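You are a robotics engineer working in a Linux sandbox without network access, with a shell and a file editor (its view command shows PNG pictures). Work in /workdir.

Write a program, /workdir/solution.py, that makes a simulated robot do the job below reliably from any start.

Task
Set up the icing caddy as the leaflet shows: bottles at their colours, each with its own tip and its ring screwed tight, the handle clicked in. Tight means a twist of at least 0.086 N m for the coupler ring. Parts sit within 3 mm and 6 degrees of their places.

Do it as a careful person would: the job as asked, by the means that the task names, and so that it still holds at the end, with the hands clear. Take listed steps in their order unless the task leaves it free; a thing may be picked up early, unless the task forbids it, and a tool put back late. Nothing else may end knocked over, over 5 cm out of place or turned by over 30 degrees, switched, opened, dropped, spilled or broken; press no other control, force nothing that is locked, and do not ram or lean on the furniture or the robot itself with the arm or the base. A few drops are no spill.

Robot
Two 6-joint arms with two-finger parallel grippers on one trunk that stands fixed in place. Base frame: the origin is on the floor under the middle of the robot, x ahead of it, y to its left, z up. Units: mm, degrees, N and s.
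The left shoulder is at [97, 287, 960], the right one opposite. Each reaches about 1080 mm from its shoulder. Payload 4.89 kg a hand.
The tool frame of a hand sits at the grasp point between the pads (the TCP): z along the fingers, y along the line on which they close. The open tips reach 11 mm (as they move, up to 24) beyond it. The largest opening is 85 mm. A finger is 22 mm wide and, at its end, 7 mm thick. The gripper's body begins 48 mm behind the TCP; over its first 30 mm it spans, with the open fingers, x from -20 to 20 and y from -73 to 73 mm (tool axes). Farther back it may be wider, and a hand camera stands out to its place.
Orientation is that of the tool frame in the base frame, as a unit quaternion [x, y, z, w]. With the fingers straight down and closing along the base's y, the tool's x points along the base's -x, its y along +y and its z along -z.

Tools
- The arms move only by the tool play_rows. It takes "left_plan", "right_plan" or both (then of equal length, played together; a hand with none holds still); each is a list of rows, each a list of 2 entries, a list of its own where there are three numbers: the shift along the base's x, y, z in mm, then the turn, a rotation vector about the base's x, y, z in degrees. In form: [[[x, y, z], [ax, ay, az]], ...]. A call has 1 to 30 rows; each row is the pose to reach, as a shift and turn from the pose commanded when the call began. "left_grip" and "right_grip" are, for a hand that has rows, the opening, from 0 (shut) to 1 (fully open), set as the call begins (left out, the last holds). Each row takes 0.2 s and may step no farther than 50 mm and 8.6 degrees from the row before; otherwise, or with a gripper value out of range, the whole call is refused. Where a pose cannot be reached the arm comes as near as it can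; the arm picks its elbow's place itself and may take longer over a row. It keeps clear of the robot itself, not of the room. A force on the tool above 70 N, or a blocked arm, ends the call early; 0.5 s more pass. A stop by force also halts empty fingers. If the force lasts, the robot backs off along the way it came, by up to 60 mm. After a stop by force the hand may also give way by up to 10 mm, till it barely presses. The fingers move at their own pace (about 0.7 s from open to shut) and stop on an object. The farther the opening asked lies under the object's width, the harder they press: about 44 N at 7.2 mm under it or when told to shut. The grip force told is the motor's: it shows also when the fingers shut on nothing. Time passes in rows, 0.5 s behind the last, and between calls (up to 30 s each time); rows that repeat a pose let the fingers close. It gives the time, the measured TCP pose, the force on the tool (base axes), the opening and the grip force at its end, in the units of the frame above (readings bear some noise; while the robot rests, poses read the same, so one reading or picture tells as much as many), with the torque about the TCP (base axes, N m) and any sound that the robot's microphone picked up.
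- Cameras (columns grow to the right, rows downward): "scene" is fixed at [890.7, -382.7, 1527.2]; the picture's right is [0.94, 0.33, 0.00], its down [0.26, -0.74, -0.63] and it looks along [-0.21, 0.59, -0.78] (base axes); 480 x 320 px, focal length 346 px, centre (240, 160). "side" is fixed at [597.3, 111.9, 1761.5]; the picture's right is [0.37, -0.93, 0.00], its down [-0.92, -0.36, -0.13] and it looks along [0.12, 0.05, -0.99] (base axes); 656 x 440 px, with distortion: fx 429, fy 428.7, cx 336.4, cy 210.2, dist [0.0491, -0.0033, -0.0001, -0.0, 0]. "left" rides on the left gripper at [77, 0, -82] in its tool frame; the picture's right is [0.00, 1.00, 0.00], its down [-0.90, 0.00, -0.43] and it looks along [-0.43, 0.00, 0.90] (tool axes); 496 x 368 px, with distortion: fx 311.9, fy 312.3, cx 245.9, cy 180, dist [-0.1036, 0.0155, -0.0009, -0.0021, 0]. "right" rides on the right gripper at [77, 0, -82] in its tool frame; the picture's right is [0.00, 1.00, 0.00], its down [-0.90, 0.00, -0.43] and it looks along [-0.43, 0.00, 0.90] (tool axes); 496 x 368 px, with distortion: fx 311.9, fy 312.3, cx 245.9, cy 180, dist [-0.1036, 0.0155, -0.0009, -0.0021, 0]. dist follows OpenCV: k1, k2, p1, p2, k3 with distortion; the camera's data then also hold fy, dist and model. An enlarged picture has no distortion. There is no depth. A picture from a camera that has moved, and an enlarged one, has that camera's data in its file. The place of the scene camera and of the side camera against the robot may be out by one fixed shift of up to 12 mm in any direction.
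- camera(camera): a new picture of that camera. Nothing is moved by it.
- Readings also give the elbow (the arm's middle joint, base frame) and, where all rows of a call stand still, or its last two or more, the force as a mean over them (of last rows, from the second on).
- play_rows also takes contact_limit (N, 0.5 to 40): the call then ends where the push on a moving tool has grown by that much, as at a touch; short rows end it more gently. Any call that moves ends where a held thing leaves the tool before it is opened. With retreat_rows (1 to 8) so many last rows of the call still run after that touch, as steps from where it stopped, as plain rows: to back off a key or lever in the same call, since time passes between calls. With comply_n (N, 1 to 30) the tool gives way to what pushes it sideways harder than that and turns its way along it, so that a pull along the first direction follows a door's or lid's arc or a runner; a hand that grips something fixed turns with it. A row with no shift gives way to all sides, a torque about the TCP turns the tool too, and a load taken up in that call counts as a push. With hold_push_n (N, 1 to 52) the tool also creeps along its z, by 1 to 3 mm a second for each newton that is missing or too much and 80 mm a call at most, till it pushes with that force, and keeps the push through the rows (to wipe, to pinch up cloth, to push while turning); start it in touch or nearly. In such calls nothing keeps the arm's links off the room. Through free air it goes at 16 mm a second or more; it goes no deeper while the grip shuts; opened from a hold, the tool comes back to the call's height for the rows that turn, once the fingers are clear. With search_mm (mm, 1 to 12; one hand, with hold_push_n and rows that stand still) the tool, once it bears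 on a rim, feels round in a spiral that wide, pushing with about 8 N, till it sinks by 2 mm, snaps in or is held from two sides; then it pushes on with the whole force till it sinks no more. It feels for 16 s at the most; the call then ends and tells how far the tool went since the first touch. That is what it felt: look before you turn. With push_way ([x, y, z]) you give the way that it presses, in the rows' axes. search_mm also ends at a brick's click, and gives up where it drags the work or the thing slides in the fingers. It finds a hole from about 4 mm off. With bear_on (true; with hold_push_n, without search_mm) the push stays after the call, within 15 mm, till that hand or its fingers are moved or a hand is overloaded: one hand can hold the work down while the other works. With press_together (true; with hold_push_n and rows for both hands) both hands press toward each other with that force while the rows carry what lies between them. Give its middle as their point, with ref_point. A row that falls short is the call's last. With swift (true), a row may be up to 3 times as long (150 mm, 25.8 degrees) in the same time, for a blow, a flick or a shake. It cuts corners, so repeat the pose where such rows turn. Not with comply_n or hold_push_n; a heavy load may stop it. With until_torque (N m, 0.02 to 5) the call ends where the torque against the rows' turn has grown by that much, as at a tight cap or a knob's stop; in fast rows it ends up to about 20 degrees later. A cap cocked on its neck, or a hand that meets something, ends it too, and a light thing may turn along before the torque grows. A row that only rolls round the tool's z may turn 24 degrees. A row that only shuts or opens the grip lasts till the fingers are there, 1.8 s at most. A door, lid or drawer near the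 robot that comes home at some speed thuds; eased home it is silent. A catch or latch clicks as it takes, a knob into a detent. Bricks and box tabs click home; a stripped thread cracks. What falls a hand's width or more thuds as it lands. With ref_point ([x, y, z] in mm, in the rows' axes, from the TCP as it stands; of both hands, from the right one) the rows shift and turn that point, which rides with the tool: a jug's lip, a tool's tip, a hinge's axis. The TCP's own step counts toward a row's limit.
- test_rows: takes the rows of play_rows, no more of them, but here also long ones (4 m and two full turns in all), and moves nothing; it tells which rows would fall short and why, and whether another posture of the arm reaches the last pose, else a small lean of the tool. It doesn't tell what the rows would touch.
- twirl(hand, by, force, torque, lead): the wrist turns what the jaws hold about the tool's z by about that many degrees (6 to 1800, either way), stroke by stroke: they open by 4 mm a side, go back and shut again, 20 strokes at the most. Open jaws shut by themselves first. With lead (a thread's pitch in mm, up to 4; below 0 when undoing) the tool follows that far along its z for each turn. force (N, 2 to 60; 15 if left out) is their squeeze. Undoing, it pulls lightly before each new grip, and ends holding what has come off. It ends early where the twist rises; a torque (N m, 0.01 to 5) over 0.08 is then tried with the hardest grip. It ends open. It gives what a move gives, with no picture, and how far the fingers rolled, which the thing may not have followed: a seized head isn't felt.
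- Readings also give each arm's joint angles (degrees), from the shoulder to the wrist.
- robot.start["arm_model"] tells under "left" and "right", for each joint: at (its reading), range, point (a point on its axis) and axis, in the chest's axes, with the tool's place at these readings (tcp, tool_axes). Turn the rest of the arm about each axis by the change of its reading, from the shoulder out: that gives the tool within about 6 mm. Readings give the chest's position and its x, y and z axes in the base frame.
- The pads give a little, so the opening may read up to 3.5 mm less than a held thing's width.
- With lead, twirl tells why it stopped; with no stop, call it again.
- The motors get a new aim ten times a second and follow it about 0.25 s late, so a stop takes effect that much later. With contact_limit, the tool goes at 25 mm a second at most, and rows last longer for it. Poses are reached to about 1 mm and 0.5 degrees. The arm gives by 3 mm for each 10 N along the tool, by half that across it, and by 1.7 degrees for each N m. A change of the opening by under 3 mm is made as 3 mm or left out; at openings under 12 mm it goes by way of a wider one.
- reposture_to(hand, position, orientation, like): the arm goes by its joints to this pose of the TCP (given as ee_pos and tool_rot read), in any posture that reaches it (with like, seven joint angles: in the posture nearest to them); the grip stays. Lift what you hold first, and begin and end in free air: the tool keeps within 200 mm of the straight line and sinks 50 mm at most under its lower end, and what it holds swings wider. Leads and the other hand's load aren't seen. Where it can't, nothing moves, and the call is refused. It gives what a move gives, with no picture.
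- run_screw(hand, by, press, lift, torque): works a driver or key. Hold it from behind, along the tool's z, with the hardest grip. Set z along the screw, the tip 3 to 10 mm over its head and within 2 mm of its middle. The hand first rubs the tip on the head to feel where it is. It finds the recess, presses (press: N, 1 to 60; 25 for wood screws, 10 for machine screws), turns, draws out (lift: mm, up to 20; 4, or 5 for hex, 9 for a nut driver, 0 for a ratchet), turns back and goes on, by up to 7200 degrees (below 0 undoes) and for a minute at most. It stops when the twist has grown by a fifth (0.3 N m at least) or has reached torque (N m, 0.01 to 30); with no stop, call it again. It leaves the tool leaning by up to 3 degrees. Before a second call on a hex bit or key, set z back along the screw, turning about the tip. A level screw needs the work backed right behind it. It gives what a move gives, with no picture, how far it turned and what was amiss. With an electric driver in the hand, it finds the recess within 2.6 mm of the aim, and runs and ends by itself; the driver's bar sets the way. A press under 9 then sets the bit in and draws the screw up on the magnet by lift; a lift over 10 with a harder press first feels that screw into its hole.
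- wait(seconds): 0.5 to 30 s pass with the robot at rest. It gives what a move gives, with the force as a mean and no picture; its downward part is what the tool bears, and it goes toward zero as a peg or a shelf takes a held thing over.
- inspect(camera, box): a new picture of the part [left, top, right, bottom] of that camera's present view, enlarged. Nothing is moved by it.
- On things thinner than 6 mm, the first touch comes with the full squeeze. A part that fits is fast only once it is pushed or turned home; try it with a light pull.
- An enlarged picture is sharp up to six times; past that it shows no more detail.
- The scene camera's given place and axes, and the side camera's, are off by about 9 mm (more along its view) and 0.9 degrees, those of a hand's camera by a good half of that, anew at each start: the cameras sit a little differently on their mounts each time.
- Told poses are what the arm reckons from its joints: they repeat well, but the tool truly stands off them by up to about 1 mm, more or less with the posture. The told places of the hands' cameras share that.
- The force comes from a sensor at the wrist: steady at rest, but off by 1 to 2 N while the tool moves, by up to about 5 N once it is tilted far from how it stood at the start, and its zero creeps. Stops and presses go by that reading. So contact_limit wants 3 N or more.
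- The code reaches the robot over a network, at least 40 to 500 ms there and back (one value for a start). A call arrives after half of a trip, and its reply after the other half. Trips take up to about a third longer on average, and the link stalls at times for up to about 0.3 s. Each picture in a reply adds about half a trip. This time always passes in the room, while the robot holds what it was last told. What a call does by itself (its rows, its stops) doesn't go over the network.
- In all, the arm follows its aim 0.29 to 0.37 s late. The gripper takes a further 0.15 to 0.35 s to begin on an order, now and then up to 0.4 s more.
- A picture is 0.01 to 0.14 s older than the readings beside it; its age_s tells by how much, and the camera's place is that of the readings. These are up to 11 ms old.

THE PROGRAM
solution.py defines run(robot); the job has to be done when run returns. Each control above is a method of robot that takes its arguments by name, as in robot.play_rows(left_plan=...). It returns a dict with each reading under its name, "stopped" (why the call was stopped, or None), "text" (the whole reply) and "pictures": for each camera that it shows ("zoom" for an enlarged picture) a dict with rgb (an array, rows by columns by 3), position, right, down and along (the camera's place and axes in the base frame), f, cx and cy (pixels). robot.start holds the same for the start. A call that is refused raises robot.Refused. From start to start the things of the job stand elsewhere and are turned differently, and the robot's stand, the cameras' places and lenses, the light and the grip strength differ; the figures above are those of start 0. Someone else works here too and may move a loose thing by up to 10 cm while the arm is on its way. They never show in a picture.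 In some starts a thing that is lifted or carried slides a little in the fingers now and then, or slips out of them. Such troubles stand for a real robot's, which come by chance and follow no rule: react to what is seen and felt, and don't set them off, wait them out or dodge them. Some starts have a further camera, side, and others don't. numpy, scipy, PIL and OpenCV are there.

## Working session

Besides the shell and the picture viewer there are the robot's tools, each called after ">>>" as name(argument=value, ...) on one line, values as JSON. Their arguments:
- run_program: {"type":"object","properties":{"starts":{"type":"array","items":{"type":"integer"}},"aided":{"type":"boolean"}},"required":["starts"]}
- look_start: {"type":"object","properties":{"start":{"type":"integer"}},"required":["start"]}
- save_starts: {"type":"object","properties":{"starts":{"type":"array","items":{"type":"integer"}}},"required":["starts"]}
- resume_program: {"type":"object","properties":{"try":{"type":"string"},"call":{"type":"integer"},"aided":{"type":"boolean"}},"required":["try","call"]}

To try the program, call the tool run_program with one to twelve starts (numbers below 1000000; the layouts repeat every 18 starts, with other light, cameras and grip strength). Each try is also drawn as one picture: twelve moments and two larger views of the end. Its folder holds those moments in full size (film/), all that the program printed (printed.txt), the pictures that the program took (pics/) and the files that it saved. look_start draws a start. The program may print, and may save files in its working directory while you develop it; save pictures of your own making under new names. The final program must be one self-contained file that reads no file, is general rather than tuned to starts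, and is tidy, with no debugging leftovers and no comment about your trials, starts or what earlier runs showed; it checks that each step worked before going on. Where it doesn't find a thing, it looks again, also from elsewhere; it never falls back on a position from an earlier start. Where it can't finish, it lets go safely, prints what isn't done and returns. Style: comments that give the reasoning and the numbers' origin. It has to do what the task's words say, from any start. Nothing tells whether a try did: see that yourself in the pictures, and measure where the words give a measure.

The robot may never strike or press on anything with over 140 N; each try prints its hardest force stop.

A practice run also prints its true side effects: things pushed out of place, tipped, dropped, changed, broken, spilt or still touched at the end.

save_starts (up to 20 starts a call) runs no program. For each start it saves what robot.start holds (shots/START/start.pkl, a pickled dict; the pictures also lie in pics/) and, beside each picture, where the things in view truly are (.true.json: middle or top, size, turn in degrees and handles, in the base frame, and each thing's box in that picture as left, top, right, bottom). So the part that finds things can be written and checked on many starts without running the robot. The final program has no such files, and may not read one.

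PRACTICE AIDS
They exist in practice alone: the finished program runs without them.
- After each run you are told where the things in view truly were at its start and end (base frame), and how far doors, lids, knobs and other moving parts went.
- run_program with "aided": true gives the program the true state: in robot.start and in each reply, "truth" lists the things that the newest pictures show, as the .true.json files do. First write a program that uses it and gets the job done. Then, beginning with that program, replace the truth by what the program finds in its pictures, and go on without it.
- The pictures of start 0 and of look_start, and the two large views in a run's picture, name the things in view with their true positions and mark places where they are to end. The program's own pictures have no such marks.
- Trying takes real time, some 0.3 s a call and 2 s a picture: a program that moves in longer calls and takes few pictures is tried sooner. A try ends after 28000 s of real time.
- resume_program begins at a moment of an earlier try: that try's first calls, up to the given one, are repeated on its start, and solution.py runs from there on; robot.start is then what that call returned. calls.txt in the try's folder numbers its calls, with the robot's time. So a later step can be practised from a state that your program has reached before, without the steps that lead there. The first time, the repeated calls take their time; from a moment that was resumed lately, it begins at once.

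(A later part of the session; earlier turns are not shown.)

```bash
cd /workdir && cat src/p3_find.py
```

```text
# ---------------------------------------------------------------------------------------------
# Finding things: a rough search by colour over the whole bench, then a check by their edges
# ---------------------------------------------------------------------------------------------

def headings(pose, step, period=360):
    return [turn(Z, angle) @ pose for angle in np.arange(0, period, step)]


def outline(half_x, half_y, z):
    return np.vstack([points for points, _ in rectangle(z * Z, half_x * X, half_y * Y, 25)])


class Kind:
    """A kind of thing: its shape, the poses it rests in, and the colours at some of its points."""

    def __init__(self, name, shape, stances, spots):
        self.name, self.shape, self.stances, self.spots = name, shape, stances, spots


def bottle_kind(colour):
    return Kind(colour + " bottle", BOTTLE,
                headings(np.eye(4), 15, 90) + headings(LYING[BOTTLE], 15),
                [(colour, lattice((-17, 17), (-17, 17), (8, 32, 56))), ("white", [(0, 0, 76), (0, 0, 88)])])


def ring_kinds(colour):
    """The rings are all alike; each is named after the bottle that it will go on."""
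    flat = [("white", circle(17 * Z, 13, 8)[0]), ("not white", circle(8 * Z, 28, 12)[0])]
    flipped = [("white", circle(0 * Z, 15, 8)[0]), flat[1]]
    on_edge = [("white", lattice((-15, -7), (-7, 7), (3, 14))),
               ("not white", np.r_[lattice((0,), (-28, 28), (0, 17)), lattice((0,), (-12, 12), (-20, 37))])]
    return [Kind(colour + " ring", RING, stances, spots) for stances, spots in
            (([np.eye(4)], flat), ([RING_FLIPPED], flipped), (headings(LYING[RING], 15), on_edge))]


def tip_kind(finish):
    shape, inside = TIPS[finish], lattice((-4, 4), (-4, 4), (4, 12, 20))
    return Kind(finish + " tip", shape, [np.eye(4)] + headings(LYING[shape], 15),
                [("busy", inside), (finish, inside), ("calm", circle(15 * Z, 34, 20)[0])])


KINDS = [
    Kind("caddy", CADDY, headings(np.eye(4), 4),
         [(colour, lattice((x - 12, x, x + 12), (LABEL_Y,), (CADDY_TOP,))) for colour, x in POCKET_X.items()]
         + [("wood", lattice((-122, -100, 100, 122), (-32, 32), (CADDY_TOP,)))]),
    Kind("leaflet", LEAFLET, headings(LEAFLET_STANCE, 3),
         [("white", np.r_[lattice(range(-200, 201, 50), (-143,), (0,)), lattice((-203, 203), (-110, -70), (0,))]),
          ("not white", lattice(range(-200, 201, 50), (-162,), (8,))),
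          ("not white", lattice((-228, 228), (-140, -110), (0,)))]),
    Kind("rest", REST, headings(np.eye(4), 3, 180),
         [("white", outline(128, 18, 33)), ("not white", outline(150, 46, 33))]),
    Kind("rack", RACK, headings(np.eye(4), 5, 180),
         [("white", outline(68, 17, RACK_TOP)), ("not white", outline(84, 33, RACK_TOP))]),
    *map(bottle_kind, POCKET_X),
    *itertools.chain(*map(ring_kinds, POCKET_X)),
    *map(tip_kind, ("black", "gold", "silver"))]


def kinds(name):
    return [kind for kind in KINDS if kind.name == name]


def colour_agreement(kind, thing, views, others, skip=()):
    """The product, over the kind's colours, of how well the thing's points show them."""
    score = 1.0
    for name, points in [spot for spot in kind.spots if spot[0] not in skip]:
        points, total, count = carry(thing.pose, points), 0.0, 1e-6
        for view in views:
            pixels = view.project(points)
            shown = view.shows(pixels) & ~hidden(points, view.pose[:3, 3], others)
            total, count = total + sample(view.looks(name), pixels[shown]).sum(), count + shown.sum()
        score *= total / count
    return score


class Overview:
    """Wide views, laid over a level grid: how each cell looks at a given height."""
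    CELL = 4.0

    def __init__(self, views, low, high):
        self.views, self.low = views, np.array(low, float)
        self.cells = np.stack(np.meshgrid(*[np.arange(a, b, self.CELL) for a, b in zip(low, high)],
                                          indexing="ij"), -1)
        self.pixels, self.layers = {}, {}

    def points(self, height):
        return np.dstack([self.cells, np.full(self.cells.shape[:2], height)])

    def layer(self, name, height):
        level = int(round(height / self.CELL))
        if level not in self.pixels:
            pixels = [view.project(self.points(level * self.CELL)).astype("f4") for view in self.views]
            self.pixels[level] = [(p, view.shows(p)) for p, view in zip(pixels, self.views)]
        if (name, level) not in self.layers:
            seen = self.pixels[level]
            total = sum(sample(view.looks(name), p) * shown for view, (p, shown) in zip(self.views, seen))
            # The 0.3 makes several views that agree count for more than a single one.
            self.layers[name, level] = (total / (sum(shown for _, shown in seen) + 0.3)).astype("f4")
        return self.layers[name, level]

    def colour_score(self, kind, stance):
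        """For each cell, how well the colours agree with the kind resting there in that stance."""
        score = 1.0
        for name, points in kind.spots:
            score = score * sum(np.roll(self.layer(name, z), (-round(x / self.CELL), -round(y / self.CELL)), (0, 1))
                                for x, y, z in carry(stance, points)) / len(points)
        return score

    def candidates(self, kind, level, allowed=True):
        """Places where the kind may rest at that level, best first: (colour score, likely poses)."""
        stances = [shift(0, 0, level) @ stance for stance in kind.stances]
        scores = np.array([self.colour_score(kind, stance) for stance in stances])
        best = scores.max(0) * allowed
        peaks = np.argwhere((best == ndimage.maximum_filter(best, 5)) & (best > 0.05))
        return [(best[i, j], [shift(*self.cells[i, j], 0) @ stances[k]
                              for k, score in enumerate(scores[:, i, j]) if k == 0 or score > 0.6 * best[i, j]])
                for i, j in sorted(peaks, key=lambda peak: -best[tuple(peak)])]


def nearest_views(views, point, count=5):
    showing = [view for view in views if view.shows(view.project(point))]
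    return sorted(showing, key=lambda view: -view.pixels_per_mm(point))[:count]


def buried(thing, others):
    """Whether the thing would stand partly inside another."""
    points = carry(thing.pose, thing.shape.edges(1000 * X)[0])
    return any(np.mean(other.distance(points, 0) < -2) > 0.1 for other in others if other.shape is not CADDY)


def settle(kind, poses, views, others, span=10, tries=1):
    """The kind's best edge fit near the given resting poses, and its score."""
    things = [Thing(kind.name, kind.shape, pose) for pose in poses]
    views = nearest_views(views, things[0].middle) if kind.shape.box.half.max() < 80 else views
    fits = [(0.0, things[0])]
    if views:
        offsets = lattice(*[np.arange(-span, span + 1, 2)] * 2, (0,))
        scores = np.array([matches(thing, views, others, offsets, slack=1.2) for thing in things])
        for k in np.argsort(-scores.max(1))[:tries]:
            thing = fit(things[k].at(shift(offsets[scores[k].argmax()]) @ things[k].pose), views, SWIVEL,
                        others, reach=2 + 0.04 * kind.shape.box.half.max())
            if not buried(thing, others):
                fits.append((match(thing, views, others), thing))
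    return max(fits, key=lambda entry: entry[0])


class Clutter:
    """Light or coloured things of unknown shape on the bench, such as the neighbouring job's.

    Only their ground plan is known, so they count as rising steeply from their outline.
    """
    name = "clutter"

    def __init__(self, overview, level):
        covered = overview.layer("clutter", level) > 0.55
        covered = ndimage.binary_fill_holes(ndimage.binary_closing(np.pad(covered, 8, "edge"), iterations=3))
        covered = ndimage.binary_opening(covered, np.ones((12, 12)))[8:-8, 8:-8]  # drops what is ring-sized
        self.inside = (ndimage.distance_transform_edt(covered)
                       - ndimage.distance_transform_edt(~covered) if covered.any() else np.full(covered.shape, -99.0)) * overview.CELL
        self.low, self.level = overview.low, level

    def depth(self, points):
        """How far inside the outline the points lie, seen from above."""
        cells = (points[..., :2] - self.low) / Overview.CELL
        return ndimage.map_coordinates(self.inside, np.moveaxis(cells, -1, 0), order=1, mode="nearest")

    def distance(self, points, exact_within=None):
        depth, height = self.depth(points), points[..., 2] - self.level
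        return np.maximum.reduce([-depth, (height - 15 - 3 * depth) / np.hypot(1, 3), height - 270])


def apart(found):
    """The (score, thing) entries, best first, less those at the place of a better one."""
    found = sorted(found, key=lambda entry: -entry[0])
    return [(score, thing) for k, (score, thing) in enumerate(found)
            if all(np.linalg.norm(thing.middle - better.middle) > 15 for _, better in found[:k])]


def find(kind, views, overview, level, others, allowed, count=1):
    """The likeliest things of that kind, best first, each with a score from edges and colours."""
    seeds = overview.candidates(kind, level, allowed)[:count + 3]
    fits = [settle(kind, poses, views, others, tries=3) for colour, poses in seeds if colour > 0.4 * seeds[0][0]]
    for rack in others:
        if rack.shape is RACK and kind.shape in TIPS.values():  # tips may stand anywhere on it
            fits += [settle(kind, [rack.pose @ shift(x, 0, RACK_TOP)], views, others, span=26)
                     for x in (-50, 0, 50)]
    small = [other for other in others if other.shape.box.half.max() < 20]
    return apart([(edges * np.sqrt(colour_agreement(kind, thing, views, others)), thing) for edges, thing in fits
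                  if all(np.linalg.norm(thing.middle - other.middle) > 15 for other in small)])
```

```bash
cd /workdir && cat src/p4_arm.py src/p5_plan.py
```

```text
# ---------------------------------------------------------------------------------------------
# The arms
# ---------------------------------------------------------------------------------------------

class Setback(Exception):
    """A step didn't go as planned. It is tried again after a fresh look at the bench."""


# Link lengths, from the joint positions in robot.start["arm_model"].
UPPER_ARM, FOREARM, WRIST_ASIDE, WRIST_LINK, WRIST_TO_TCP = 425.0, 392.2, 134.0, 100.0, 242.0
LONGEST_SPAN = 814.5   # shoulder to wrist, with the elbow still bent by 9 degrees
SPIN_LIMIT = 168.0     # the last joint ends at 175 degrees either way
OPEN = 85.0
DOWN = turn(Y, 180)    # fingers straight down, the camera on the robot's side
PARKED = {"left": shift(480, 350, 1080) @ DOWN, "right": shift(400, -450, 1080) @ DOWN}  # off the bench


def hand_balls(opening):
    """Balls (x, y, z, radius) that fill the hand; those away from the pads include a margin."""
    y, end = opening / 2, finger_reach(opening)
    finger = np.vstack([
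        lattice((-10, 0, 10), (y + 1, y + 6.5), (end - 1,), (1,)),
        lattice((-7, 0, 7), (y + 3.75,), end - np.array([5, 13, 22, 32]), (4,)),
        lattice((0,), (y + 7.5,), end - np.array([16, 26, 36]), (6.5,)),
        lattice((-10, 10), (y + 10,), (end - 46,), (10,)),
        lattice((0,), (y + 22,), (end - 48,), (12,)),
        lattice((0,), (y / 2 + 36,), (end / 2 - 58,), (17,)),
        lattice((0,), (18, 50), (-72,), (24,))])
    body = lattice((0,), (0,), (-112, -155, -198), (45,))
    return np.vstack([finger, finger * (1, -1, 1, 1), body,
                      [(-38, 0, -103, 24), (55, 0, -118, 20), (81, 0, -101, 27)]])  # plug, camera


class Posture:
    """Where the joints are, elbow up, for each of a stack of tool poses."""

    def __init__(self, arm, tools):
        x, z = tools[:, :3, 0], tools[:, :3, 2]
        centre = tools[:, :3, 3] - WRIST_TO_TCP * z
        flat = (centre - arm.shoulder)[:, :2]
        self.pan = np.arctan2(flat[:, 1], flat[:, 0]) + arm.sign * np.arcsin(
            np.minimum(WRIST_ASIDE / np.linalg.norm(flat, axis=1), 1))
        self.out = np.c_[np.cos(self.pan), np.sin(self.pan), 0 * self.pan]
        left = np.cross(Z, self.out)
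        link, aside = unit(np.cross(z, left)), arm.sign * left
        corner = centre - WRIST_LINK * link
        wrist = corner + WRIST_ASIDE * aside
        self.span = np.linalg.norm(wrist - arm.shoulder, axis=1)
        along = np.minimum((self.span + (UPPER_ARM ** 2 - FOREARM ** 2) / self.span) / 2, UPPER_ARM)
        straight = unit(wrist - arm.shoulder)
        elbow = (arm.shoulder + along[:, None] * straight
                 + np.sqrt(UPPER_ARM ** 2 - along ** 2)[:, None] * np.cross(straight, left))
        self.spin = np.degrees(np.arctan2((np.cross(x, link) * z).sum(1), -(x * link).sum(1)))
        # With the tool nearly along the elbow's axis, the wrist would have to flip.
        self.sound = (abs(self.spin) < SPIN_LIMIT) & (abs((z * left).sum(1)) < 0.88) & (self.span > 330)
        # The joints' housings and the forearm, as balls of 55 mm radius.
        self.balls = np.stack([centre, centre + 25 * link, corner, corner - 15 * aside, wrist + 12 * aside]
                              + [wrist + share * (elbow - wrist) for share in (0.2, 0.4, 0.7, 1)], 1)


def between(a, b, step=45.0, twist=None):
    """Poses from a (left out) to b, at most `step` mm and 6 degrees apart.

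    The turn is split into a tilt and a `twist` about the vertical, so what is upright at both ends
    stays upright on the way.
    """
    if twist is None:
        twist = rotation_vector(b @ inverse(a))[2]
    tilt, way = rotation_vector(turn(Z, -twist) @ b @ inverse(a)), (b - a)[:3, 3]
    count = int(max(np.linalg.norm(way) / step, np.hypot(twist, np.linalg.norm(tilt)) / 6)) + 1
    shares = np.arange(1, count + 1)[:, None] / count
    turns = (Rotation.from_rotvec(shares * twist * Z, degrees=True)
             * Rotation.from_rotvec(shares * tilt, degrees=True)).as_matrix()
    return [frame(axes @ a[:3, :3], a[:3, 3] + share * way) for axes, share in zip(turns, shares)]


class Arm:
    def __init__(self, robot, side):
        self.robot, self.side, self.sign = robot, side, 1 if side == "left" else -1
        self.shoulder = np.add(robot.start["chest position"], robot.start["arm_model"][side]["point"][0])
        self.lens, self.eye = robot.start["pictures"][side], Eye()
        idle = PARKED["right" if side == "left" else "left"][:3, 3]
        self.other_hand = Bar(idle + 60 * Z, idle + 400 * Z, 120)
        self.load = None  # what the fingers hold, posed in the tool's frame
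        self.read(robot.start)

    def read(self, reply):
        self.pose = frame(Rotation.from_quat(reply[self.side + "_tool_rot"]).as_matrix(),
                          reply[self.side + "_ee_pos"])
        self.opening, self.squeeze = reply[self.side + "_grip_width"], reply[self.side + "_grasp_force"]
        self.text = reply["text"]
        self.force, self.torque = (np.array(reply[self.side + key]) for key in ("_wrist_force", "_wrist_torque"))
        return reply["stopped"]

    @property
    def held(self):
        return self.load.at(self.pose @ self.load.pose)

    def play(self, poses, opening=None, step=45.0, **how):
        """Takes the tool through the poses; returns why it was stopped, or None."""
        poses = [pose for a, b in zip([self.pose, *poses], poses) for pose in between(a, b, step)]
        if opening is not None:
            how[self.side + "_grip"] = float(np.clip(opening / OPEN, 0, 1))
        for first in range(0, len(poses), 28):  # 28 rows of 6 degrees stay under half a turn
            how[self.side + "_plan"] = [
                [(pose - self.pose)[:3, 3].tolist(), rotation_vector(pose @ inverse(self.pose)).tolist()]
                for pose in poses[first:first + 28]]
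            stopped = self.read(self.robot.play_rows(**how))
            if stopped:
                return stopped
        return None

    def go(self, poses, opening=None, step=45.0, within=3.0):
        """A move through free air that has to end within so many mm of its last pose."""
        goal = poses[-1]
        for _ in range(3):
            stopped = self.play([*poses, goal, goal], opening, step)  # the repeats let the arm settle
            if stopped:
                raise Setback(f"the {self.side} arm was stopped: {stopped}")
            miss = max(np.linalg.norm((goal - self.pose)[:3, 3]),
                       2 * np.linalg.norm(rotation_vector(goal @ inverse(self.pose))))
            if miss < within:
                return
            poses, opening = [], None
        if miss > 4:
            raise Setback(f"the {self.side} arm fell short of its aim")

    def feel(self, goal, newtons, step=4.0):
        """A slow move that ends at the first touch; tells whether there was one."""
        return bool(self.play([goal], step=step, contact_limit=newtons))

    def nudge(self, motion):
        """A small motion from the pose last commanded, which adds to a push that is already on."""
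        row = [(motion @ self.pose - self.pose)[:3, 3].tolist(), rotation_vector(motion).tolist()]
        return self.read(self.robot.play_rows(**{self.side + "_plan": [row] * 4}))

    def grip(self, opening):
        self.read(self.robot.play_rows(**{self.side + "_plan": [[[0, 0, 0], [0, 0, 0]]],
                                          self.side + "_grip": float(np.clip(opening / OPEN, 0, 1))}))

    def picture(self, close_on=None, margin=12.0):
        """A view from this hand: the whole one, or one enlarged round a thing."""
        if close_on is None:
            picture = self.robot.camera(camera=self.side)["pictures"][self.side]
        else:
            wide = View(self.lens, self.pose, self.opening, self.eye)
            pixels = wide.project(carry(close_on.pose, close_on.shape.bounds)).clip(0, wide.size)
            needed = np.ptp(pixels, axis=0) + 2 * margin * wide.pixels_per_mm(close_on.middle)
            size = wide.size * np.clip((needed / wide.size).max(), 1 / 6, 1)  # sharp up to six times
            low = np.clip((pixels.min(0) + pixels.max(0) - size) / 2, 0, wide.size - size)
            box = np.r_[low, low + size].astype(int).tolist()
            picture = self.robot.inspect(camera=self.side, box=box)["pictures"]["zoom"]
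        # The picture's axes tell the tool's turn more finely than the rounded quaternion does.
        axes = Rotation.from_matrix(np.c_[picture["right"], picture["down"], picture["along"]]).as_matrix()
        return View(picture, frame(axes @ NOMINAL_MOUNT[:3, :3].T, self.pose[:3, 3]), self.opening, self.eye)



# ---------------------------------------------------------------------------------------------
# Planning: ways to hold a part, and routes that touch nothing
# ---------------------------------------------------------------------------------------------

HOVER = 65.0  # the hand comes straight down from this height; there the part is in mid-picture


def looking(yaw, lean):
    """The hand turned to the left by `yaw`, its fingers leaning away from the camera by `lean`."""
    return turn(Z, yaw) @ turn(Y, -lean) @ DOWN


def aimed_at(point, yaw, lean, distance):
    """The tool's pose that shows the point 8 degrees above mid-picture, clear of the fingers."""
    sight = NOMINAL_MOUNT @ turn(X, 8) @ shift(0, 0, distance)
    return shift(point) @ looking(yaw, lean) @ shift(-sight[:3, 3])


class Grasp:
    """The tool's pose in a part's frame, the part's width there and the opening to come with."""

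    def __init__(self, pose, width, opening, cost):
        self.pose, self.width, self.opening, self.cost = pose, width, opening, cost


def pinches(width, floor, openings, leans, pose=np.eye(4), cost=0):
    """Grasps across a standing part's axis, with the pads' lowest corner `floor` mm up the part."""
    return [Grasp(pose @ shift(0, 0, floor + 11 * abs(np.sin(np.radians(lean)))) @ turn(Y, lean) @ DOWN
                  @ shift(0, 0, -finger_reach(width)), width, opening, cost + (lean / 20) ** 2 + 2 * k)
            for lean in sorted({sign * lean for lean in leans for sign in (-1, 1)})
            for k, opening in enumerate(openings)]


def lying_pinches(shape, z, width, opening, leans, skews=(0,), cost=6):
    """Grasps on a fallen part, through its axis at z and down to 1.5 mm over the bench."""
    point, grasps = carry(LYING[shape], z * Z), []
    for lean, skew, camera_side in itertools.product(leans, skews, (0, 180)):
        depth = min((point[2] - 1.5 - 11 * abs(np.sin(np.radians(lean)))) / np.cos(np.radians(lean)), 10)
        tool = (shift(point) @ turn(Z, skew) @ turn(Y, lean) @ DOWN @ turn(Z, camera_side)
                @ shift(0, 0, depth - finger_reach(width)))
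        grasps.append(Grasp(inverse(LYING[shape]) @ tool, width, opening,
                            cost + (lean / 30) ** 2 + (skew / 12) ** 2))
    return grasps


def bottle_grasps():
    """By the body, above the 28 mm that go into the pocket; failing that, by the round neck."""
    by_neck = [grasp for yaw in range(0, 90, 15)
               for grasp in pinches(25, 67, (40,), (12, 20, 30), turn(Z, yaw), cost=12)]
    return (pinches(41, 36, (60, 50), (0, 6, 12, 20, 30, 40, 50)) + by_neck
            + lying_pinches(BOTTLE, 32, 41, 58, range(-45, 46, 15)))


def ring_grasps():
    """A ring that lies upside down is turned over in two quarter turns, by way of its edge."""
    return (pinches(33.8, 2.5, (52, 42), (0, 6, 12, 20, 30, 40, 50))
            + pinches(33.8, 2.5, (48,), (0, 25, 40, 50), inverse(RING_FLIPPED))
            + lying_pinches(RING, 8.5, 33.8, 48, (-25, 0, 25)))


def tip_grasps(shape):
    """Leaning over its nose, the hand can stand a fallen tip up; by the flange, only move it."""
    return (pinches(17.5, 3, (32, 26), (0, 6, 12, 20, 30, 40, 50, 62))
            + lying_pinches(shape, 15, 17, 28, (24, 32), cost=12)
            + lying_pinches(shape, 6, 21, 30, range(-48, 13, 12))
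            + lying_pinches(shape, 6, 21, 42, range(-48, 49, 12), (-30, -15, 15, 30)))


def handle_grasps():
    """The wooden grip in the middle of the pads, the hand rolled round it and leaning along it.

    Only with some roll and a lean of 15 degrees or more does the camera see a leg's end.
    """
    return [Grasp(shift(0, 0, GRIP_Z) @ turn(X, roll) @ turn(Y, lean) @ DOWN @ shift(0, 0, -5), 21.6, 50,
                  (roll / 20) ** 2 + (lean / 20) ** 2 + 8 * (roll == 0 or lean < 15))
            for roll in range(-40, 41, 8) for lean in (-20, -10, 0, 8, 15, 22, 30)]


# For each shape: its grasps, and the turns about its z that leave it the same.
GRASPS = {BOTTLE: (bottle_grasps(), 90), RING: (ring_grasps(), 15), HANDLE: (handle_grasps(), 180),
          **{shape: (tip_grasps(shape), 15) for shape in TIPS.values()}}
STROKE, STROKE_OPENING = 90.0, 43.0  # a ring is screwed on in quarter turns, opened by 4.5 mm a side


class Transfer:
    """One pick and place: the tool takes the thing at `tool` and leaves it in the pose `goal`."""

    def __init__(self, cost, arm, thing, grasp, tool, goal):
        self.cost, self.arm, self.thing, self.grasp, self.tool, self.goal = cost, arm, thing, grasp, tool, goal


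class Room:
    """What the arms have to keep clear of."""

    def __init__(self):
        self.things = {}
        self.clutter = None
        self.level = None    # the bench's height
        self.wall = np.inf   # nothing of the arm may go farther left than this

    def others(self, *names):
        return [thing for name, thing in self.things.items() if name not in names]

    def clearances(self, arm, tools, opening, ignore=(), load=None):
        """For each obstacle and tool pose, the gap left by arm, hand and load; the bench is first."""
        balls = hand_balls(opening)
        if load is not None:
            points = carry(load.pose, load.shape.edges(1000 * X)[0][::3])
            balls = np.vstack([balls, np.c_[points, np.zeros(len(points))]])
        centres = balls[:, :3] @ tools[:, :3, :3].transpose(0, 2, 1) + tools[:, None, :3, 3]
        links = Posture(arm, tools).balls
        centres, radii = np.hstack([centres, links]), np.r_[balls[:, 3], np.full(links.shape[1], 55.0)]
        gaps = [(centres[..., 2] - radii).min(1) - self.level, self.wall - (centres[..., 1] + radii).max(1)]
        for thing in self.others(*ignore):
            near = np.linalg.norm(centres - thing.middle, axis=-1) - radii < np.linalg.norm(thing.shape.box.half) + 25
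            gap = np.full(near.shape, 25.0)
            gap[near] = thing.distance(centres[near]) - np.broadcast_to(radii, near.shape)[near]
            gaps.append(gap.min(1))
        return np.array(gaps + [(solid.distance(centres) - radii).min(1)
                                for solid in (self.clutter, arm.other_hand)])

    def pose_costs(self, arm, tools, openings, ignore, heights):
        """What speaks against each tool pose and the way straight up from it; inf if it won't do."""
        cost = np.zeros(len(tools))
        for height in (0, max(heights)):
            posture = Posture(arm, shift(0, 0, height) @ tools)
            cost += np.where(posture.sound & (posture.span < LONGEST_SPAN), 0, np.inf)
        cost += np.exp((np.minimum(posture.span, LONGEST_SPAN) - 805) / 8) + (posture.spin / 110) ** 2
        tightest = None
        for height, opening in itertools.product(heights, openings):
            fine = np.isfinite(cost)
            if not fine.any():
                return cost
            gaps = self.clearances(arm, shift(0, 0, height) @ tools[fine], opening, ignore)
            if tightest is None:
                tightest = np.full((len(gaps), len(tools)), np.inf)
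            tightest[:, fine] = np.minimum(tightest[:, fine], gaps)
            cost[tightest.min(0) < 0.3] = np.inf
        return cost + 8 * np.exp(-np.maximum(tightest[1:], 0) / 4).sum(0)

    def holds(self, arm, thing, grasps, leaving=False):
        """For each grasp, the least cost of using it on the thing, and the tool's pose for that.

        When `leaving` the thing, the fingers open only as far as it takes to let go.
        """
        variants = np.array(headings(np.eye(4), GRASPS[thing.shape][1]))
        tools = thing.pose @ variants[None] @ np.array([grasp.pose for grasp in grasps])[:, None]
        # The hand comes from above, and closes on a level line unless the thing is the handle.
        sensible = (tools[..., 2, 2] < 0.1) & ((abs(tools[..., 2, 1]) < 0.1) | (thing.shape is HANDLE))
        costs = np.full(sensible.shape, np.inf)
        spans = [(grasp.width, release_opening(grasp) if leaving else grasp.opening) for grasp in grasps]
        for openings in set(spans):
            chosen = sensible & np.array([span == openings for span in spans])[:, None]
            if chosen.any():
                costs[chosen] = self.pose_costs(arm, tools[chosen], openings, [thing.name], (0, 15, 38, HOVER))
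        best = costs.argmin(1)
        return costs.min(1), tools[np.arange(len(best)), best]

    def plans(self, arm, thing, goals):
        """The arm's best way to bring the thing in one hold to each goal pose that allows one."""
        grasps = GRASPS[thing.shape][0]
        taking, takes = self.holds(arm, thing, grasps)
        usable = np.isfinite(taking)
        grasps, taking, takes = list(itertools.compress(grasps, usable)), taking[usable], takes[usable]
        transfers = []
        for goal in goals if grasps else []:
            putting, puts = self.holds(arm, thing.at(goal), grasps, leaving=True)
            costs = taking + putting + [grasp.cost for grasp in grasps]
            k = costs.argmin()
            if np.isfinite(costs[k]):
                transfers.append(Transfer(costs[k], arm, thing, grasps[k], takes[k],
                                          puts[k] @ inverse(grasps[k].pose)))
        return transfers

    def mid_stroke(self, arm, ring, ignore):
        """The tool's pose on the ring from which it can turn half a stroke and more either way."""
        grasps = pinches(33.8, 2.5, (STROKE_OPENING,), (0, 3, 6, 10, 14, 18, 24))
        axis = ring.pose[:3, 3]
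        tools = np.array([shift(axis) @ pose for grasp in grasps for pose in headings(grasp.pose, 15)])
        costs = np.repeat([4 * grasp.cost for grasp in grasps], 24)
        for angle in np.linspace(STROKE / 2, -STROKE / 2 - 15, 6):
            costs += self.pose_costs(arm, turn(Z, angle, axis) @ tools, (STROKE_OPENING,), ignore, (-6, HOVER)) / 6
        if np.isinf(costs.min()):
            raise Setback(f"the hand has no room to turn the {ring.name}")
        return tools[costs.argmin()]

    def tucked_in(self, arm, tools):
        """The poses, drawn in where they would overstretch the arm or bring it to the wall."""
        tools = np.array(tools)
        for _ in range(6):
            posture = Posture(arm, tools)
            tools[:, :3, 3] -= np.maximum(posture.span - LONGEST_SPAN, 0)[:, None] * posture.out
            tools[:, 1, 3] -= np.maximum(posture.balls[..., 1].max(1) + 55 - self.wall, 0)
        return tools

    def route(self, arm, goal, opening):
        """Poses to the goal: up, across and down, and no higher than is needed.

        An empty hand goes over everything that stands loose, as that may have been moved.
        """
        ends = np.array([arm.pose, goal])
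        twist = safe_twist(arm, goal)
        gaps = self.clearances(arm, ends, opening, load=arm.load)
        wanted = np.minimum(gaps.min(1, keepdims=True) - 1, 24 if arm.load else 15)  # a load may sag
        wanted[1] = min(wanted[1], -1)
        short = np.linalg.norm((goal - arm.pose)[:3, 3]) < 60
        best = (-np.inf, None)
        for height in (0, 60, 110, 160, 220, 300)[0 if short or arm.load else 2:]:
            a, b = (shift(0, 0, max(height - gap, 0)) @ end for end, gap in zip(ends, gaps[0]))
            poses = self.tucked_in(arm, between(arm.pose, a, 15) + between(a, b, 15, twist) + between(b, goal, 15))
            spare = (self.clearances(arm, poses, opening, load=arm.load) - wanted).min()
            if np.all(abs(Posture(arm, poses).spin) < SPIN_LIMIT + 5) and spare > best[0]:
                best = (spare, poses)
            if best[0] >= 0:
                break
        if best[0] < -10:
            raise Setback(f"the {arm.side} arm has no clear way")
        return thinned(best[1])

    def viewpoints(self, arm, thing, count):
        """Tool poses for close views of the thing, from directions well apart."""
        tools = np.array([aimed_at(thing.middle, yaw, lean, distance) for yaw in range(0, 360, 20)
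                          for lean in (0, 15, 30) for distance in (210, 270, 340)])
        eyes = (tools @ arm.eye.mount)[:, :3, 3]
        cost = self.pose_costs(arm, tools, (OPEN,), (), (0, -15)) + np.linalg.norm(eyes - thing.middle, axis=1) / 50
        corners = thing.middle + 0.7 * (carry(thing.pose, thing.shape.bounds) - thing.middle)
        for k in np.flatnonzero(np.isfinite(cost)):
            cost[k] += 8 * hidden(corners, eyes[k], self.others(thing.name)).mean()
        chosen = []
        while len(chosen) < count and np.isfinite(cost).any():
            k = cost.argmin()
            chosen.append(tools[k])
            cost += 8 * np.exp(-(angle_between(eyes - thing.middle, eyes[k] - thing.middle) / 28) ** 2)
        return chosen


def safe_twist(arm, goal):
    """The turn about the vertical from here to the goal that doesn't pass the last joint's stop."""
    posture = Posture(arm, np.array([arm.pose, goal]))
    twist = 2 * np.degrees(np.arctan2(*Rotation.from_matrix((goal @ inverse(arm.pose))[:3, :3]).as_quat()[2:]))
    by_joints = np.degrees(np.diff(posture.pan)[0]) - np.diff(posture.spin)[0]
    return by_joints + wrap(twist - by_joints)


def release_opening(grasp):
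    return min(grasp.opening, grasp.width + 11)


def thinned(poses):
    """Only as many of the closely spaced poses as the rows' limits need."""
    kept = [poses[0]]
    for pose, following in zip(poses[1:], poses[2:]):
        if (np.linalg.norm((following - kept[-1])[:3, 3]) > 35
                or np.linalg.norm(rotation_vector(following @ inverse(kept[-1]))) > 5.9):
            kept.append(pose)
    return kept + [poses[-1]]
```

```bash
cd /workdir && cat src/p6_bench.py src/z_dev.py
```

```text
# ---------------------------------------------------------------------------------------------
# Looking over the bench
# ---------------------------------------------------------------------------------------------

SEARCH_AREA = (550, -420), (1250, 700)  # what the arms can work on, ahead of the trunk
# Overlapping wide views of that area (x, y, z, yaw, lean), from above the hands' starting height.
STATIONS = [(700, 330, 1080, 10, 0), (850, 340, 1050, 65, 5), (820, 300, 1040, 5, 5), (800, 130, 1040, -10, 5),
            (760, -30, 1030, -20, 10), (660, -30, 1070, -10, 0), (680, 160, 1080, 0, 0)]
FURNISHINGS = ("caddy", "leaflet", "rest", "rack")
BOTTLE_NAMES, RING_NAMES = ([f"{colour} {part}" for colour in POCKET_X] for part in ("bottle", "ring"))
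TIP_NAMES = ["black tip", "gold tip", "silver tip"]
FOUND = 0.3  # a model that lies on the real thing scores 0.35 to 0.8, and elsewhere under 0.27


class Bench(Room):
    """The room as the hands' cameras show it."""

    def __init__(self, left, right):
        super().__init__()
        self.left, self.right = left, right
        self.fitted = set()  # the parts that sit in the caddy and move with it
        self.surveys = 0
        self.ground = None   # corners of an area that is known to be bench

    def rise(self, arm):
        """Straight up to where nothing on the bench is in the way."""
        height = max(1030 - arm.pose[2, 3], 0)
        if height:
            arm.go(list(self.tucked_in(arm, between(arm.pose, shift(0, 0, height) @ arm.pose, 30))))

    def park(self, arm):
        if np.linalg.norm((PARKED[arm.side] - arm.pose)[:3, 3]) > 10:
            self.fly(arm, PARKED[arm.side])

    def fly(self, arm, goal):
        """An empty hand's move above everything, for when the bench isn't known."""
        self.rise(arm)
        arm.go(thinned(self.tucked_in(arm, between(arm.pose, goal, 15, safe_twist(arm, goal)))), OPEN)

    def wide_views(self, arm, tools):
        views = []
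        for tool in tools:
            self.fly(arm, tool)
            views.append(arm.picture())
        return views

    def calibrate(self, views):
        """Bare bench fills most of the pictures' upper half, so that half's median is its grey."""
        eye = views[0].eye
        eye.grey = np.median(np.vstack([view.rgb[20:200, 60:-60].reshape(-1, 3) for view in views]), 0)
        if calibrate_on_fingers(views) < 0.4:
            eye.mount, eye.calibrated = NOMINAL_MOUNT, False
            raise Setback("a hand's camera doesn't show its fingers clearly")

    def find_caddy(self, overview):
        """The first time, the bench's height is taken from where the views agree on the caddy."""
        (kind,), level = kinds("caddy"), self.level
        if level is None:
            level = max(range(660, 841, 12), key=lambda z: max(
                [score for score, _ in overview.candidates(kind, z)], default=0))
        found = find(kind, overview.views, overview, level, [], True)
        if not found or found[0][0] < 0.12:
            raise Setback("the caddy isn't in sight")
        return fit(found[0][1], overview.views, SWIVEL + RISE, reach=8)

    def survey(self):
        """Finds everything anew; each survey looks from somewhat other places than the last."""
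        arm, angle = self.left, 2.4 * self.surveys  # the golden angle never repeats
        aside = min(self.surveys, 1) * np.array([25 * np.cos(angle) - 15, 40 * np.sin(angle) - 20, 0])
        self.surveys += 1
        self.park(self.right)
        views = self.wide_views(arm, [shift(aside + station[:3]) @ looking(*station[3:]) for station in STATIONS])
        if not arm.eye.calibrated:
            self.calibrate(views)
        caddy = self.find_caddy(Overview(views, *SEARCH_AREA))
        views += self.wide_views(arm, [aimed_at(caddy.middle, yaw, 0, 370) for yaw in (-75, 75)])
        if self.level is None:
            caddy = calibrate_on_thing(caddy, views, views)
        self.things = {name: thing for name, thing in self.things.items()
                       if name in self.fitted or name in FURNISHINGS}
        self.move_caddy(caddy)
        if match(caddy, views, self.others("caddy")) < 0.3:
            raise Setback("the caddy isn't clearly seen")
        if self.level is None:
            self.level = caddy.pose[2, 3]
        overview = Overview(views, *SEARCH_AREA)
        for name in FURNISHINGS[1:]:
            self.find_furnishing(*kinds(name), overview)
        self.find_parts(overview)

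    def move_caddy(self, caddy):
        for name in self.fitted:
            self.things[name] = self.things[name].at(
                caddy.pose @ inverse(self.things["caddy"].pose) @ self.things[name].pose)
        self.things["caddy"] = caddy

    def unoccupied(self, overview, *names):
        points = overview.points(self.level + 6)
        return np.all([thing.distance(points, 10) > (-1 if thing.shape is RACK else 5)
                       for thing in self.others(*names)], 0)

    def find_furnishing(self, kind, overview):
        """One that was seen before is sought near there, and taken to be there if it is hidden."""
        allowed = self.unoccupied(overview, kind.name)
        if kind.name in self.things:
            allowed &= np.linalg.norm(overview.cells - self.things[kind.name].pose[:2, 3], axis=-1) < 130
        found = find(kind, overview.views, overview, self.level, self.others(kind.name), allowed)
        if found and found[0][0] > FOUND:
            self.things[kind.name] = found[0][1]
        elif kind.name not in self.things:
            raise Setback(f"the {kind.name} isn't in sight")

    def find_parts(self, overview):
        """Large things first, since they hide the small ones and explain away their own edges."""
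        views = overview.views
        for name in [name for name in BOTTLE_NAMES + RING_NAMES if name not in self.fitted]:
            found = find(kinds(name)[0], views, overview, self.level, self.others(), self.unoccupied(overview))
            if found and found[0][0] > FOUND:
                self.things[name] = found[0][1]
        if "handle" not in self.fitted:
            self.find_handle(views)
        if self.ground is None:
            self.ground = np.vstack([carry(thing.pose, thing.shape.bounds)[:, :2] for thing in self.others("leaflet")])
            # The handle's rest stands at the bench's left end; beyond that, a shelf is in the way.
            self.wall = self.things["rest"].middle[1] + 95
        self.clutter = Clutter(Overview([view.without(self.others()) for view in views], *SEARCH_AREA), self.level)
        for name in [name for name in RING_NAMES + TIP_NAMES if name not in self.fitted]:
            self.find_small(name, views)

    def find_handle(self, views):
        handle = Thing("handle", HANDLE, self.things["rest"].pose @ shift(0, 0, REST_FLOOR))
        handle = fit(handle, views, SWIVEL, self.others())
        if match(handle, views, self.others()) > 0.3:
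            self.things["handle"] = handle

    def beyond_ground(self, overview):
        """For each cell, how far it lies outside the area that is known to be bench."""
        inside = np.zeros(overview.cells.shape[:2], np.uint8)
        corners = ((self.ground - overview.low) / overview.CELL).astype(np.int32)
        cv2.fillConvexPoly(inside, cv2.convexHull(corners[:, ::-1].copy()), 1)
        return (ndimage.distance_transform_edt(1 - inside) - ndimage.distance_transform_edt(inside)) * overview.CELL

    def find_small(self, name, views):
        """A ring or tip is too small in the wide views to be sure of, so likely ones get a closer look."""
        self.things.pop(name, None)
        others = self.others()
        overview = Overview([view.without(others) for view in views], *SEARCH_AREA)
        allowed = (self.unoccupied(overview) & (self.beyond_ground(overview) < 200)
                   & (self.clutter.inside < -12) & (overview.cells[..., 1] < self.wall))
        found = [entry for kind in kinds(name) for entry in find(kind, views, overview, self.level, others, allowed, 4)]
        for _, thing in apart(found)[:5]:
            self.things[name] = thing
            close, base = self.close_views(self.left, thing, 2, margin=22), np.r_[thing.middle[:2], self.level]
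            levels = (0, RACK_TOP) if self.things["rack"].distance(base[None])[0] < 12 else (0,)
            fits = []
            for kind in kinds(name):
                poses = [shift(base + level * Z) @ stance for level in levels for stance in kind.stances]
                edges, thing = settle(kind, poses, close, others, span=14, tries=6)
                fits.append((edges * np.sqrt(colour_agreement(kind, thing, close, others, ("busy", "calm"))), thing))
            score, self.things[name] = apart(fits)[0]
            if score > FOUND:
                return
            del self.things[name]

    def travel(self, arm, goal, opening=None, within=3.0):
        self.park(self.right if arm is self.left else self.left)
        arm.go(self.route(arm, goal, arm.opening if opening is None else opening), opening, within=within)

    def close_views(self, arm, thing, count, margin=12.0):
        views = []
        for tool in self.viewpoints(arm, thing, count):
            self.travel(arm, tool, OPEN)
            views.append(arm.picture(thing, margin))
        return views

    def hiding(self, arm, name):
        """All that may hide the named thing from the arm's camera."""
        return self.others(name) + ([arm.held] if arm.load else [])

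    def refit(self, arm, name, ways=SWIVEL):
        """The named thing as an enlarged picture from here shows it, if it is still about there."""
        thing, others = self.things[name], self.hiding(arm, name)
        view = arm.picture(thing)
        offsets = lattice(*[np.arange(-6, 6.1, 1.5)] * 2, (0,))
        offset = offsets[np.argmax(matches(thing, [view], others, offsets, slack=0.9) - 0.004 * np.hypot(*offsets.T[:2]))]
        thing = fit(thing.at(shift(offset) @ thing.pose), [view], ways, others,
                    reach=2 + 0.02 * thing.shape.box.half.max())
        if match(thing, [view], others) < 0.25:
            raise Setback(f"the {name} isn't where it was")
        if name == "caddy":
            self.move_caddy(thing)
        self.things[name] = thing
        return thing

    def free_spots(self, count):
        """Places on the bench with the most room round them, preferring those near the robot."""
        overview = Overview([], *SEARCH_AREA)
        points = overview.points(self.level + 10)
        room = np.min([thing.distance(points, 0) for thing in self.others()] + [self.clutter.distance(points)], 0)
        score = np.where(self.beyond_ground(overview) < -10, np.minimum(room, 90) - 0.05 * np.hypot(*overview.cells.T).T, -np.inf)
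        spots = []
        for _ in range(count):
            spot = overview.cells[np.unravel_index(score.argmax(), score.shape)]
            spots.append(np.r_[spot, self.level])
            score[np.linalg.norm(overview.cells - spot, axis=-1) < 70] = -np.inf
        return spots



# ======================================= DEV ONLY =======================================
import time as _time, pickle as _pickle
np.set_printoptions(precision=1, suppress=True, linewidth=200)
_S = dict(n=0, t=0.0, views=[], truth=None, calls=0)
def _pose(p):
    return f"{p[:3,3]} tilt {angle_between(p[:3,2],Z):.1f} hd {heading(p[:3,0]):.1f}"
_print = print
_LOG = open('log.txt', 'w')
def print(*a):
    _print(f"[{_S['t']:.0f}]", *a); _print(f"[{_S['t']:.0f}] >>>", *a, file=_LOG, flush=True)
def _log(*a): _print(f"[{_S['t']:.0f}]", *a, file=_LOG, flush=True)
def _draw(view, things, others, tag):
    if view.eye.grey is None: return
    im = np.clip(view.rgb / view.eye.grey * 95, 0, 255).astype(np.uint8)[:, :, ::-1].copy()
    for t in things:
        p, n = seen_edges(t, view, [o for o in others if o.name != t.name])
        for u in view.project(p): cv2.circle(im, tuple((u * 8).astype(int)), 6, (0, 0, 255), -1, cv2.LINE_AA, 3)
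    _S['n'] += 1
    cv2.putText(im, f"{_S['n']} t{_S['t']:.0f} {tag}", (3, 14), 0, 0.5, (0, 255, 255), 1)
    cv2.imwrite(f"d{_S['n']:03d}.jpg", im)
def _wrap(owner, name, before=None, after=None):
    old = owner[name] if isinstance(owner, dict) else getattr(owner, name)
    def new(*a, **k):
        if before: before(*a, **k)
        r = old(*a, **k)
        if after: after(r, *a, **k)
        return r
    if isinstance(owner, dict): owner[name] = new
    else: setattr(owner, name, new)
def _read(r, arm, reply):
    _S['t'] = reply['time_s']
    extra = [l[:150] for l in reply['text'].split('\n') if l and not l.startswith(('time_s', 'left_', 'right_', 'chest', 'left joints allow', 'right joints allow', 'stopped in row', 'stops so far'))]
    st = reply['stopped']
    if (st or extra) and reply['time_s'] > 0:
        _log('   ', arm.side[0], arm.pose[:3, 3], 'F', arm.force, 'Tz', arm.torque[2], 'w', arm.opening, 'g', arm.squeeze, '|', 'touch' if st and 'as much as was asked' in st else (st or '')[:110], extra or '')
_wrap(Arm, 'read', after=_read)
def _pic(v, arm, *a, **k):
    _S['last'] = v
    if len(_S['views']) < 400: _S['views'].append(dict(t=_S['t'], side=arm.side, pic={k: x for k, x in v.picture.items()}, tool=v.tool, opening=v.opening, load=None if arm.load is None else (arm.load.name, arm.load.pose), truth=_S['truth'], things={n: t.pose for n, t in _S['job'].bench.things.items()}))
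_wrap(Arm, 'picture', after=_pic)
_wrap(Job, '__init__', after=lambda r, job, robot: _S.update(job=job))
def _surveyed(r, b):
    _log('survey', b.surveys, 'level', round(b.level, 1), 'wall', round(b.wall), 'mount', (b.left.eye.mount - NOMINAL_MOUNT)[:3, 3], 'cpu', round(_time.process_time()))
    _log('     ', '; '.join(f"{n} {t.middle.round()}" + (f" tilt {t.tilt:.0f}" if t.tilt > 5 and n != 'leaflet' else '') for n, t in b.things.items() if n not in b.fitted))
_wrap(Bench, 'survey', after=_surveyed)
_wrap(globals(), 'find', after=lambda r, kind, *a, **k: _S.setdefault('finds', []).append(f"{kind.name}:" + '/'.join(f'{s:.2f}' for s, _ in r[:3])))
_wrap(Bench, 'find_parts', after=lambda r, *a: _log('     ', ' '.join(_S.pop('finds', []))))
def _agree(r, kind, thing, views, others, skip=()):
    if skip and views:
        _log('  close', kind.name, thing.middle, 'tilt', round(thing.tilt), f'edges {match(thing, views, others):.2f} colour {r:.2f}')
        for v in views[:1 if 'ring' in kind.name else 2]: _draw(v, [thing], others, 'close ' + kind.name)
_wrap(globals(), 'colour_agreement', after=_agree)
_old_refit = Bench.refit
def _refit(b, arm, name, *a, **k):
    old = b.things[name]
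    try:
        return _old_refit(b, arm, name, *a, **k)
    finally:
        new = b.things.get(name, old); o = b.hiding(arm, name)
        _log('  refit', name, 'd', new.middle - old.middle, 'turn', rotation_vector(new.pose @ inverse(old.pose)), f"m {match(new, [_S['last']], o):.2f}", f"#{_S['n']+1}")
        _draw(_S['last'], [new], o, 'refit ' + name)
Bench.refit = _refit
def _truth_of(thing):
    if not _S['truth']: return None
    key = {'handle': 'caddy handle', 'caddy': 'icing caddy'}.get(thing.name) or ('ring' if 'ring' in thing.name else thing.name.replace(' ', ' icing '))
    c = [t for t in _S['truth'] if key in t['name']]
    return min(c, key=lambda t: np.linalg.norm(t['centre'] - thing.middle)) if c else None
def _oih(r, job, arm, expected, anew=False):
    new = r.at(arm.pose @ r.pose); t = _truth_of(new)
    tr = '' if t is None else f"TRUE d {carry(inverse(arm.pose), t['centre']) - arm.load.middle} tilt {t['tilt']} (believed {arm.held.tilt:.0f})"
    _log('  in hand', r.name, 'd', r.middle - expected.middle, 'turn', rotation_vector(r.pose @ inverse(expected.pose)), f"m {match(expected.at(arm.pose @ expected.pose), [_S['last']]):.2f}->{match(new, [_S['last']]):.2f}", 'w', arm.opening, 'g', arm.squeeze, f"#{_S['n']+1}", tr)
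    if r.shape is HANDLE: _log('     roll scores', (job.dev_scores[::2] * 100).round().astype(int))
    _draw(_S['last'], [new], [], 'load ' + r.name)
_wrap(Job, 'outline_in_hand', after=_oih)
class _Robot:
    def __init__(s, r): s.r = r; s.start = r.start; s.Refused = r.Refused
    def __getattr__(s, n):
        def call(**k):
            o = getattr(s.r, n)(**k)
            if o.get('truth') and o.get('pictures'): _S['truth'] = o['truth']
            return o
        return call
_wrap(Job, 'take', before=lambda job, t: _log('TAKE', t.thing.name, t.arm.side, f'cost {t.cost:.1f} open {t.grasp.opening} lean {angle_between(t.tool[:3,2],-Z):.0f} yaw {wrap(heading(t.tool[:3,0])-180):.0f} -> lean {angle_between((t.goal@t.grasp.pose)[:3,2],-Z):.0f} yaw {wrap(heading((t.goal@t.grasp.pose)[:3,0])-180):.0f}', t.goal[:3, 3]))
_wrap(Job, 'lower', after=lambda r, job, arm, *a: _log(f'  lowered {r:.1f}'))
_wrap(Job, 'screw', before=lambda job, name: _log('SCREW', name))
_old_run = run
def run(robot):
    try:
        _old_run(_Robot(robot))
    finally:
        j = _S['job']
        _log('end cpu', round(_time.process_time()))
        for v in _S['views']: v['pic']['rgb'] = cv2.imencode('.png', v['pic']['rgb'])[1]
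        _pickle.dump(dict(views=_S['views'], eyes={a.side: (a.eye.mount, a.eye.grey) for a in (j.left, j.right)}, level=j.bench.level), open('dev.pkl', 'wb'))
```

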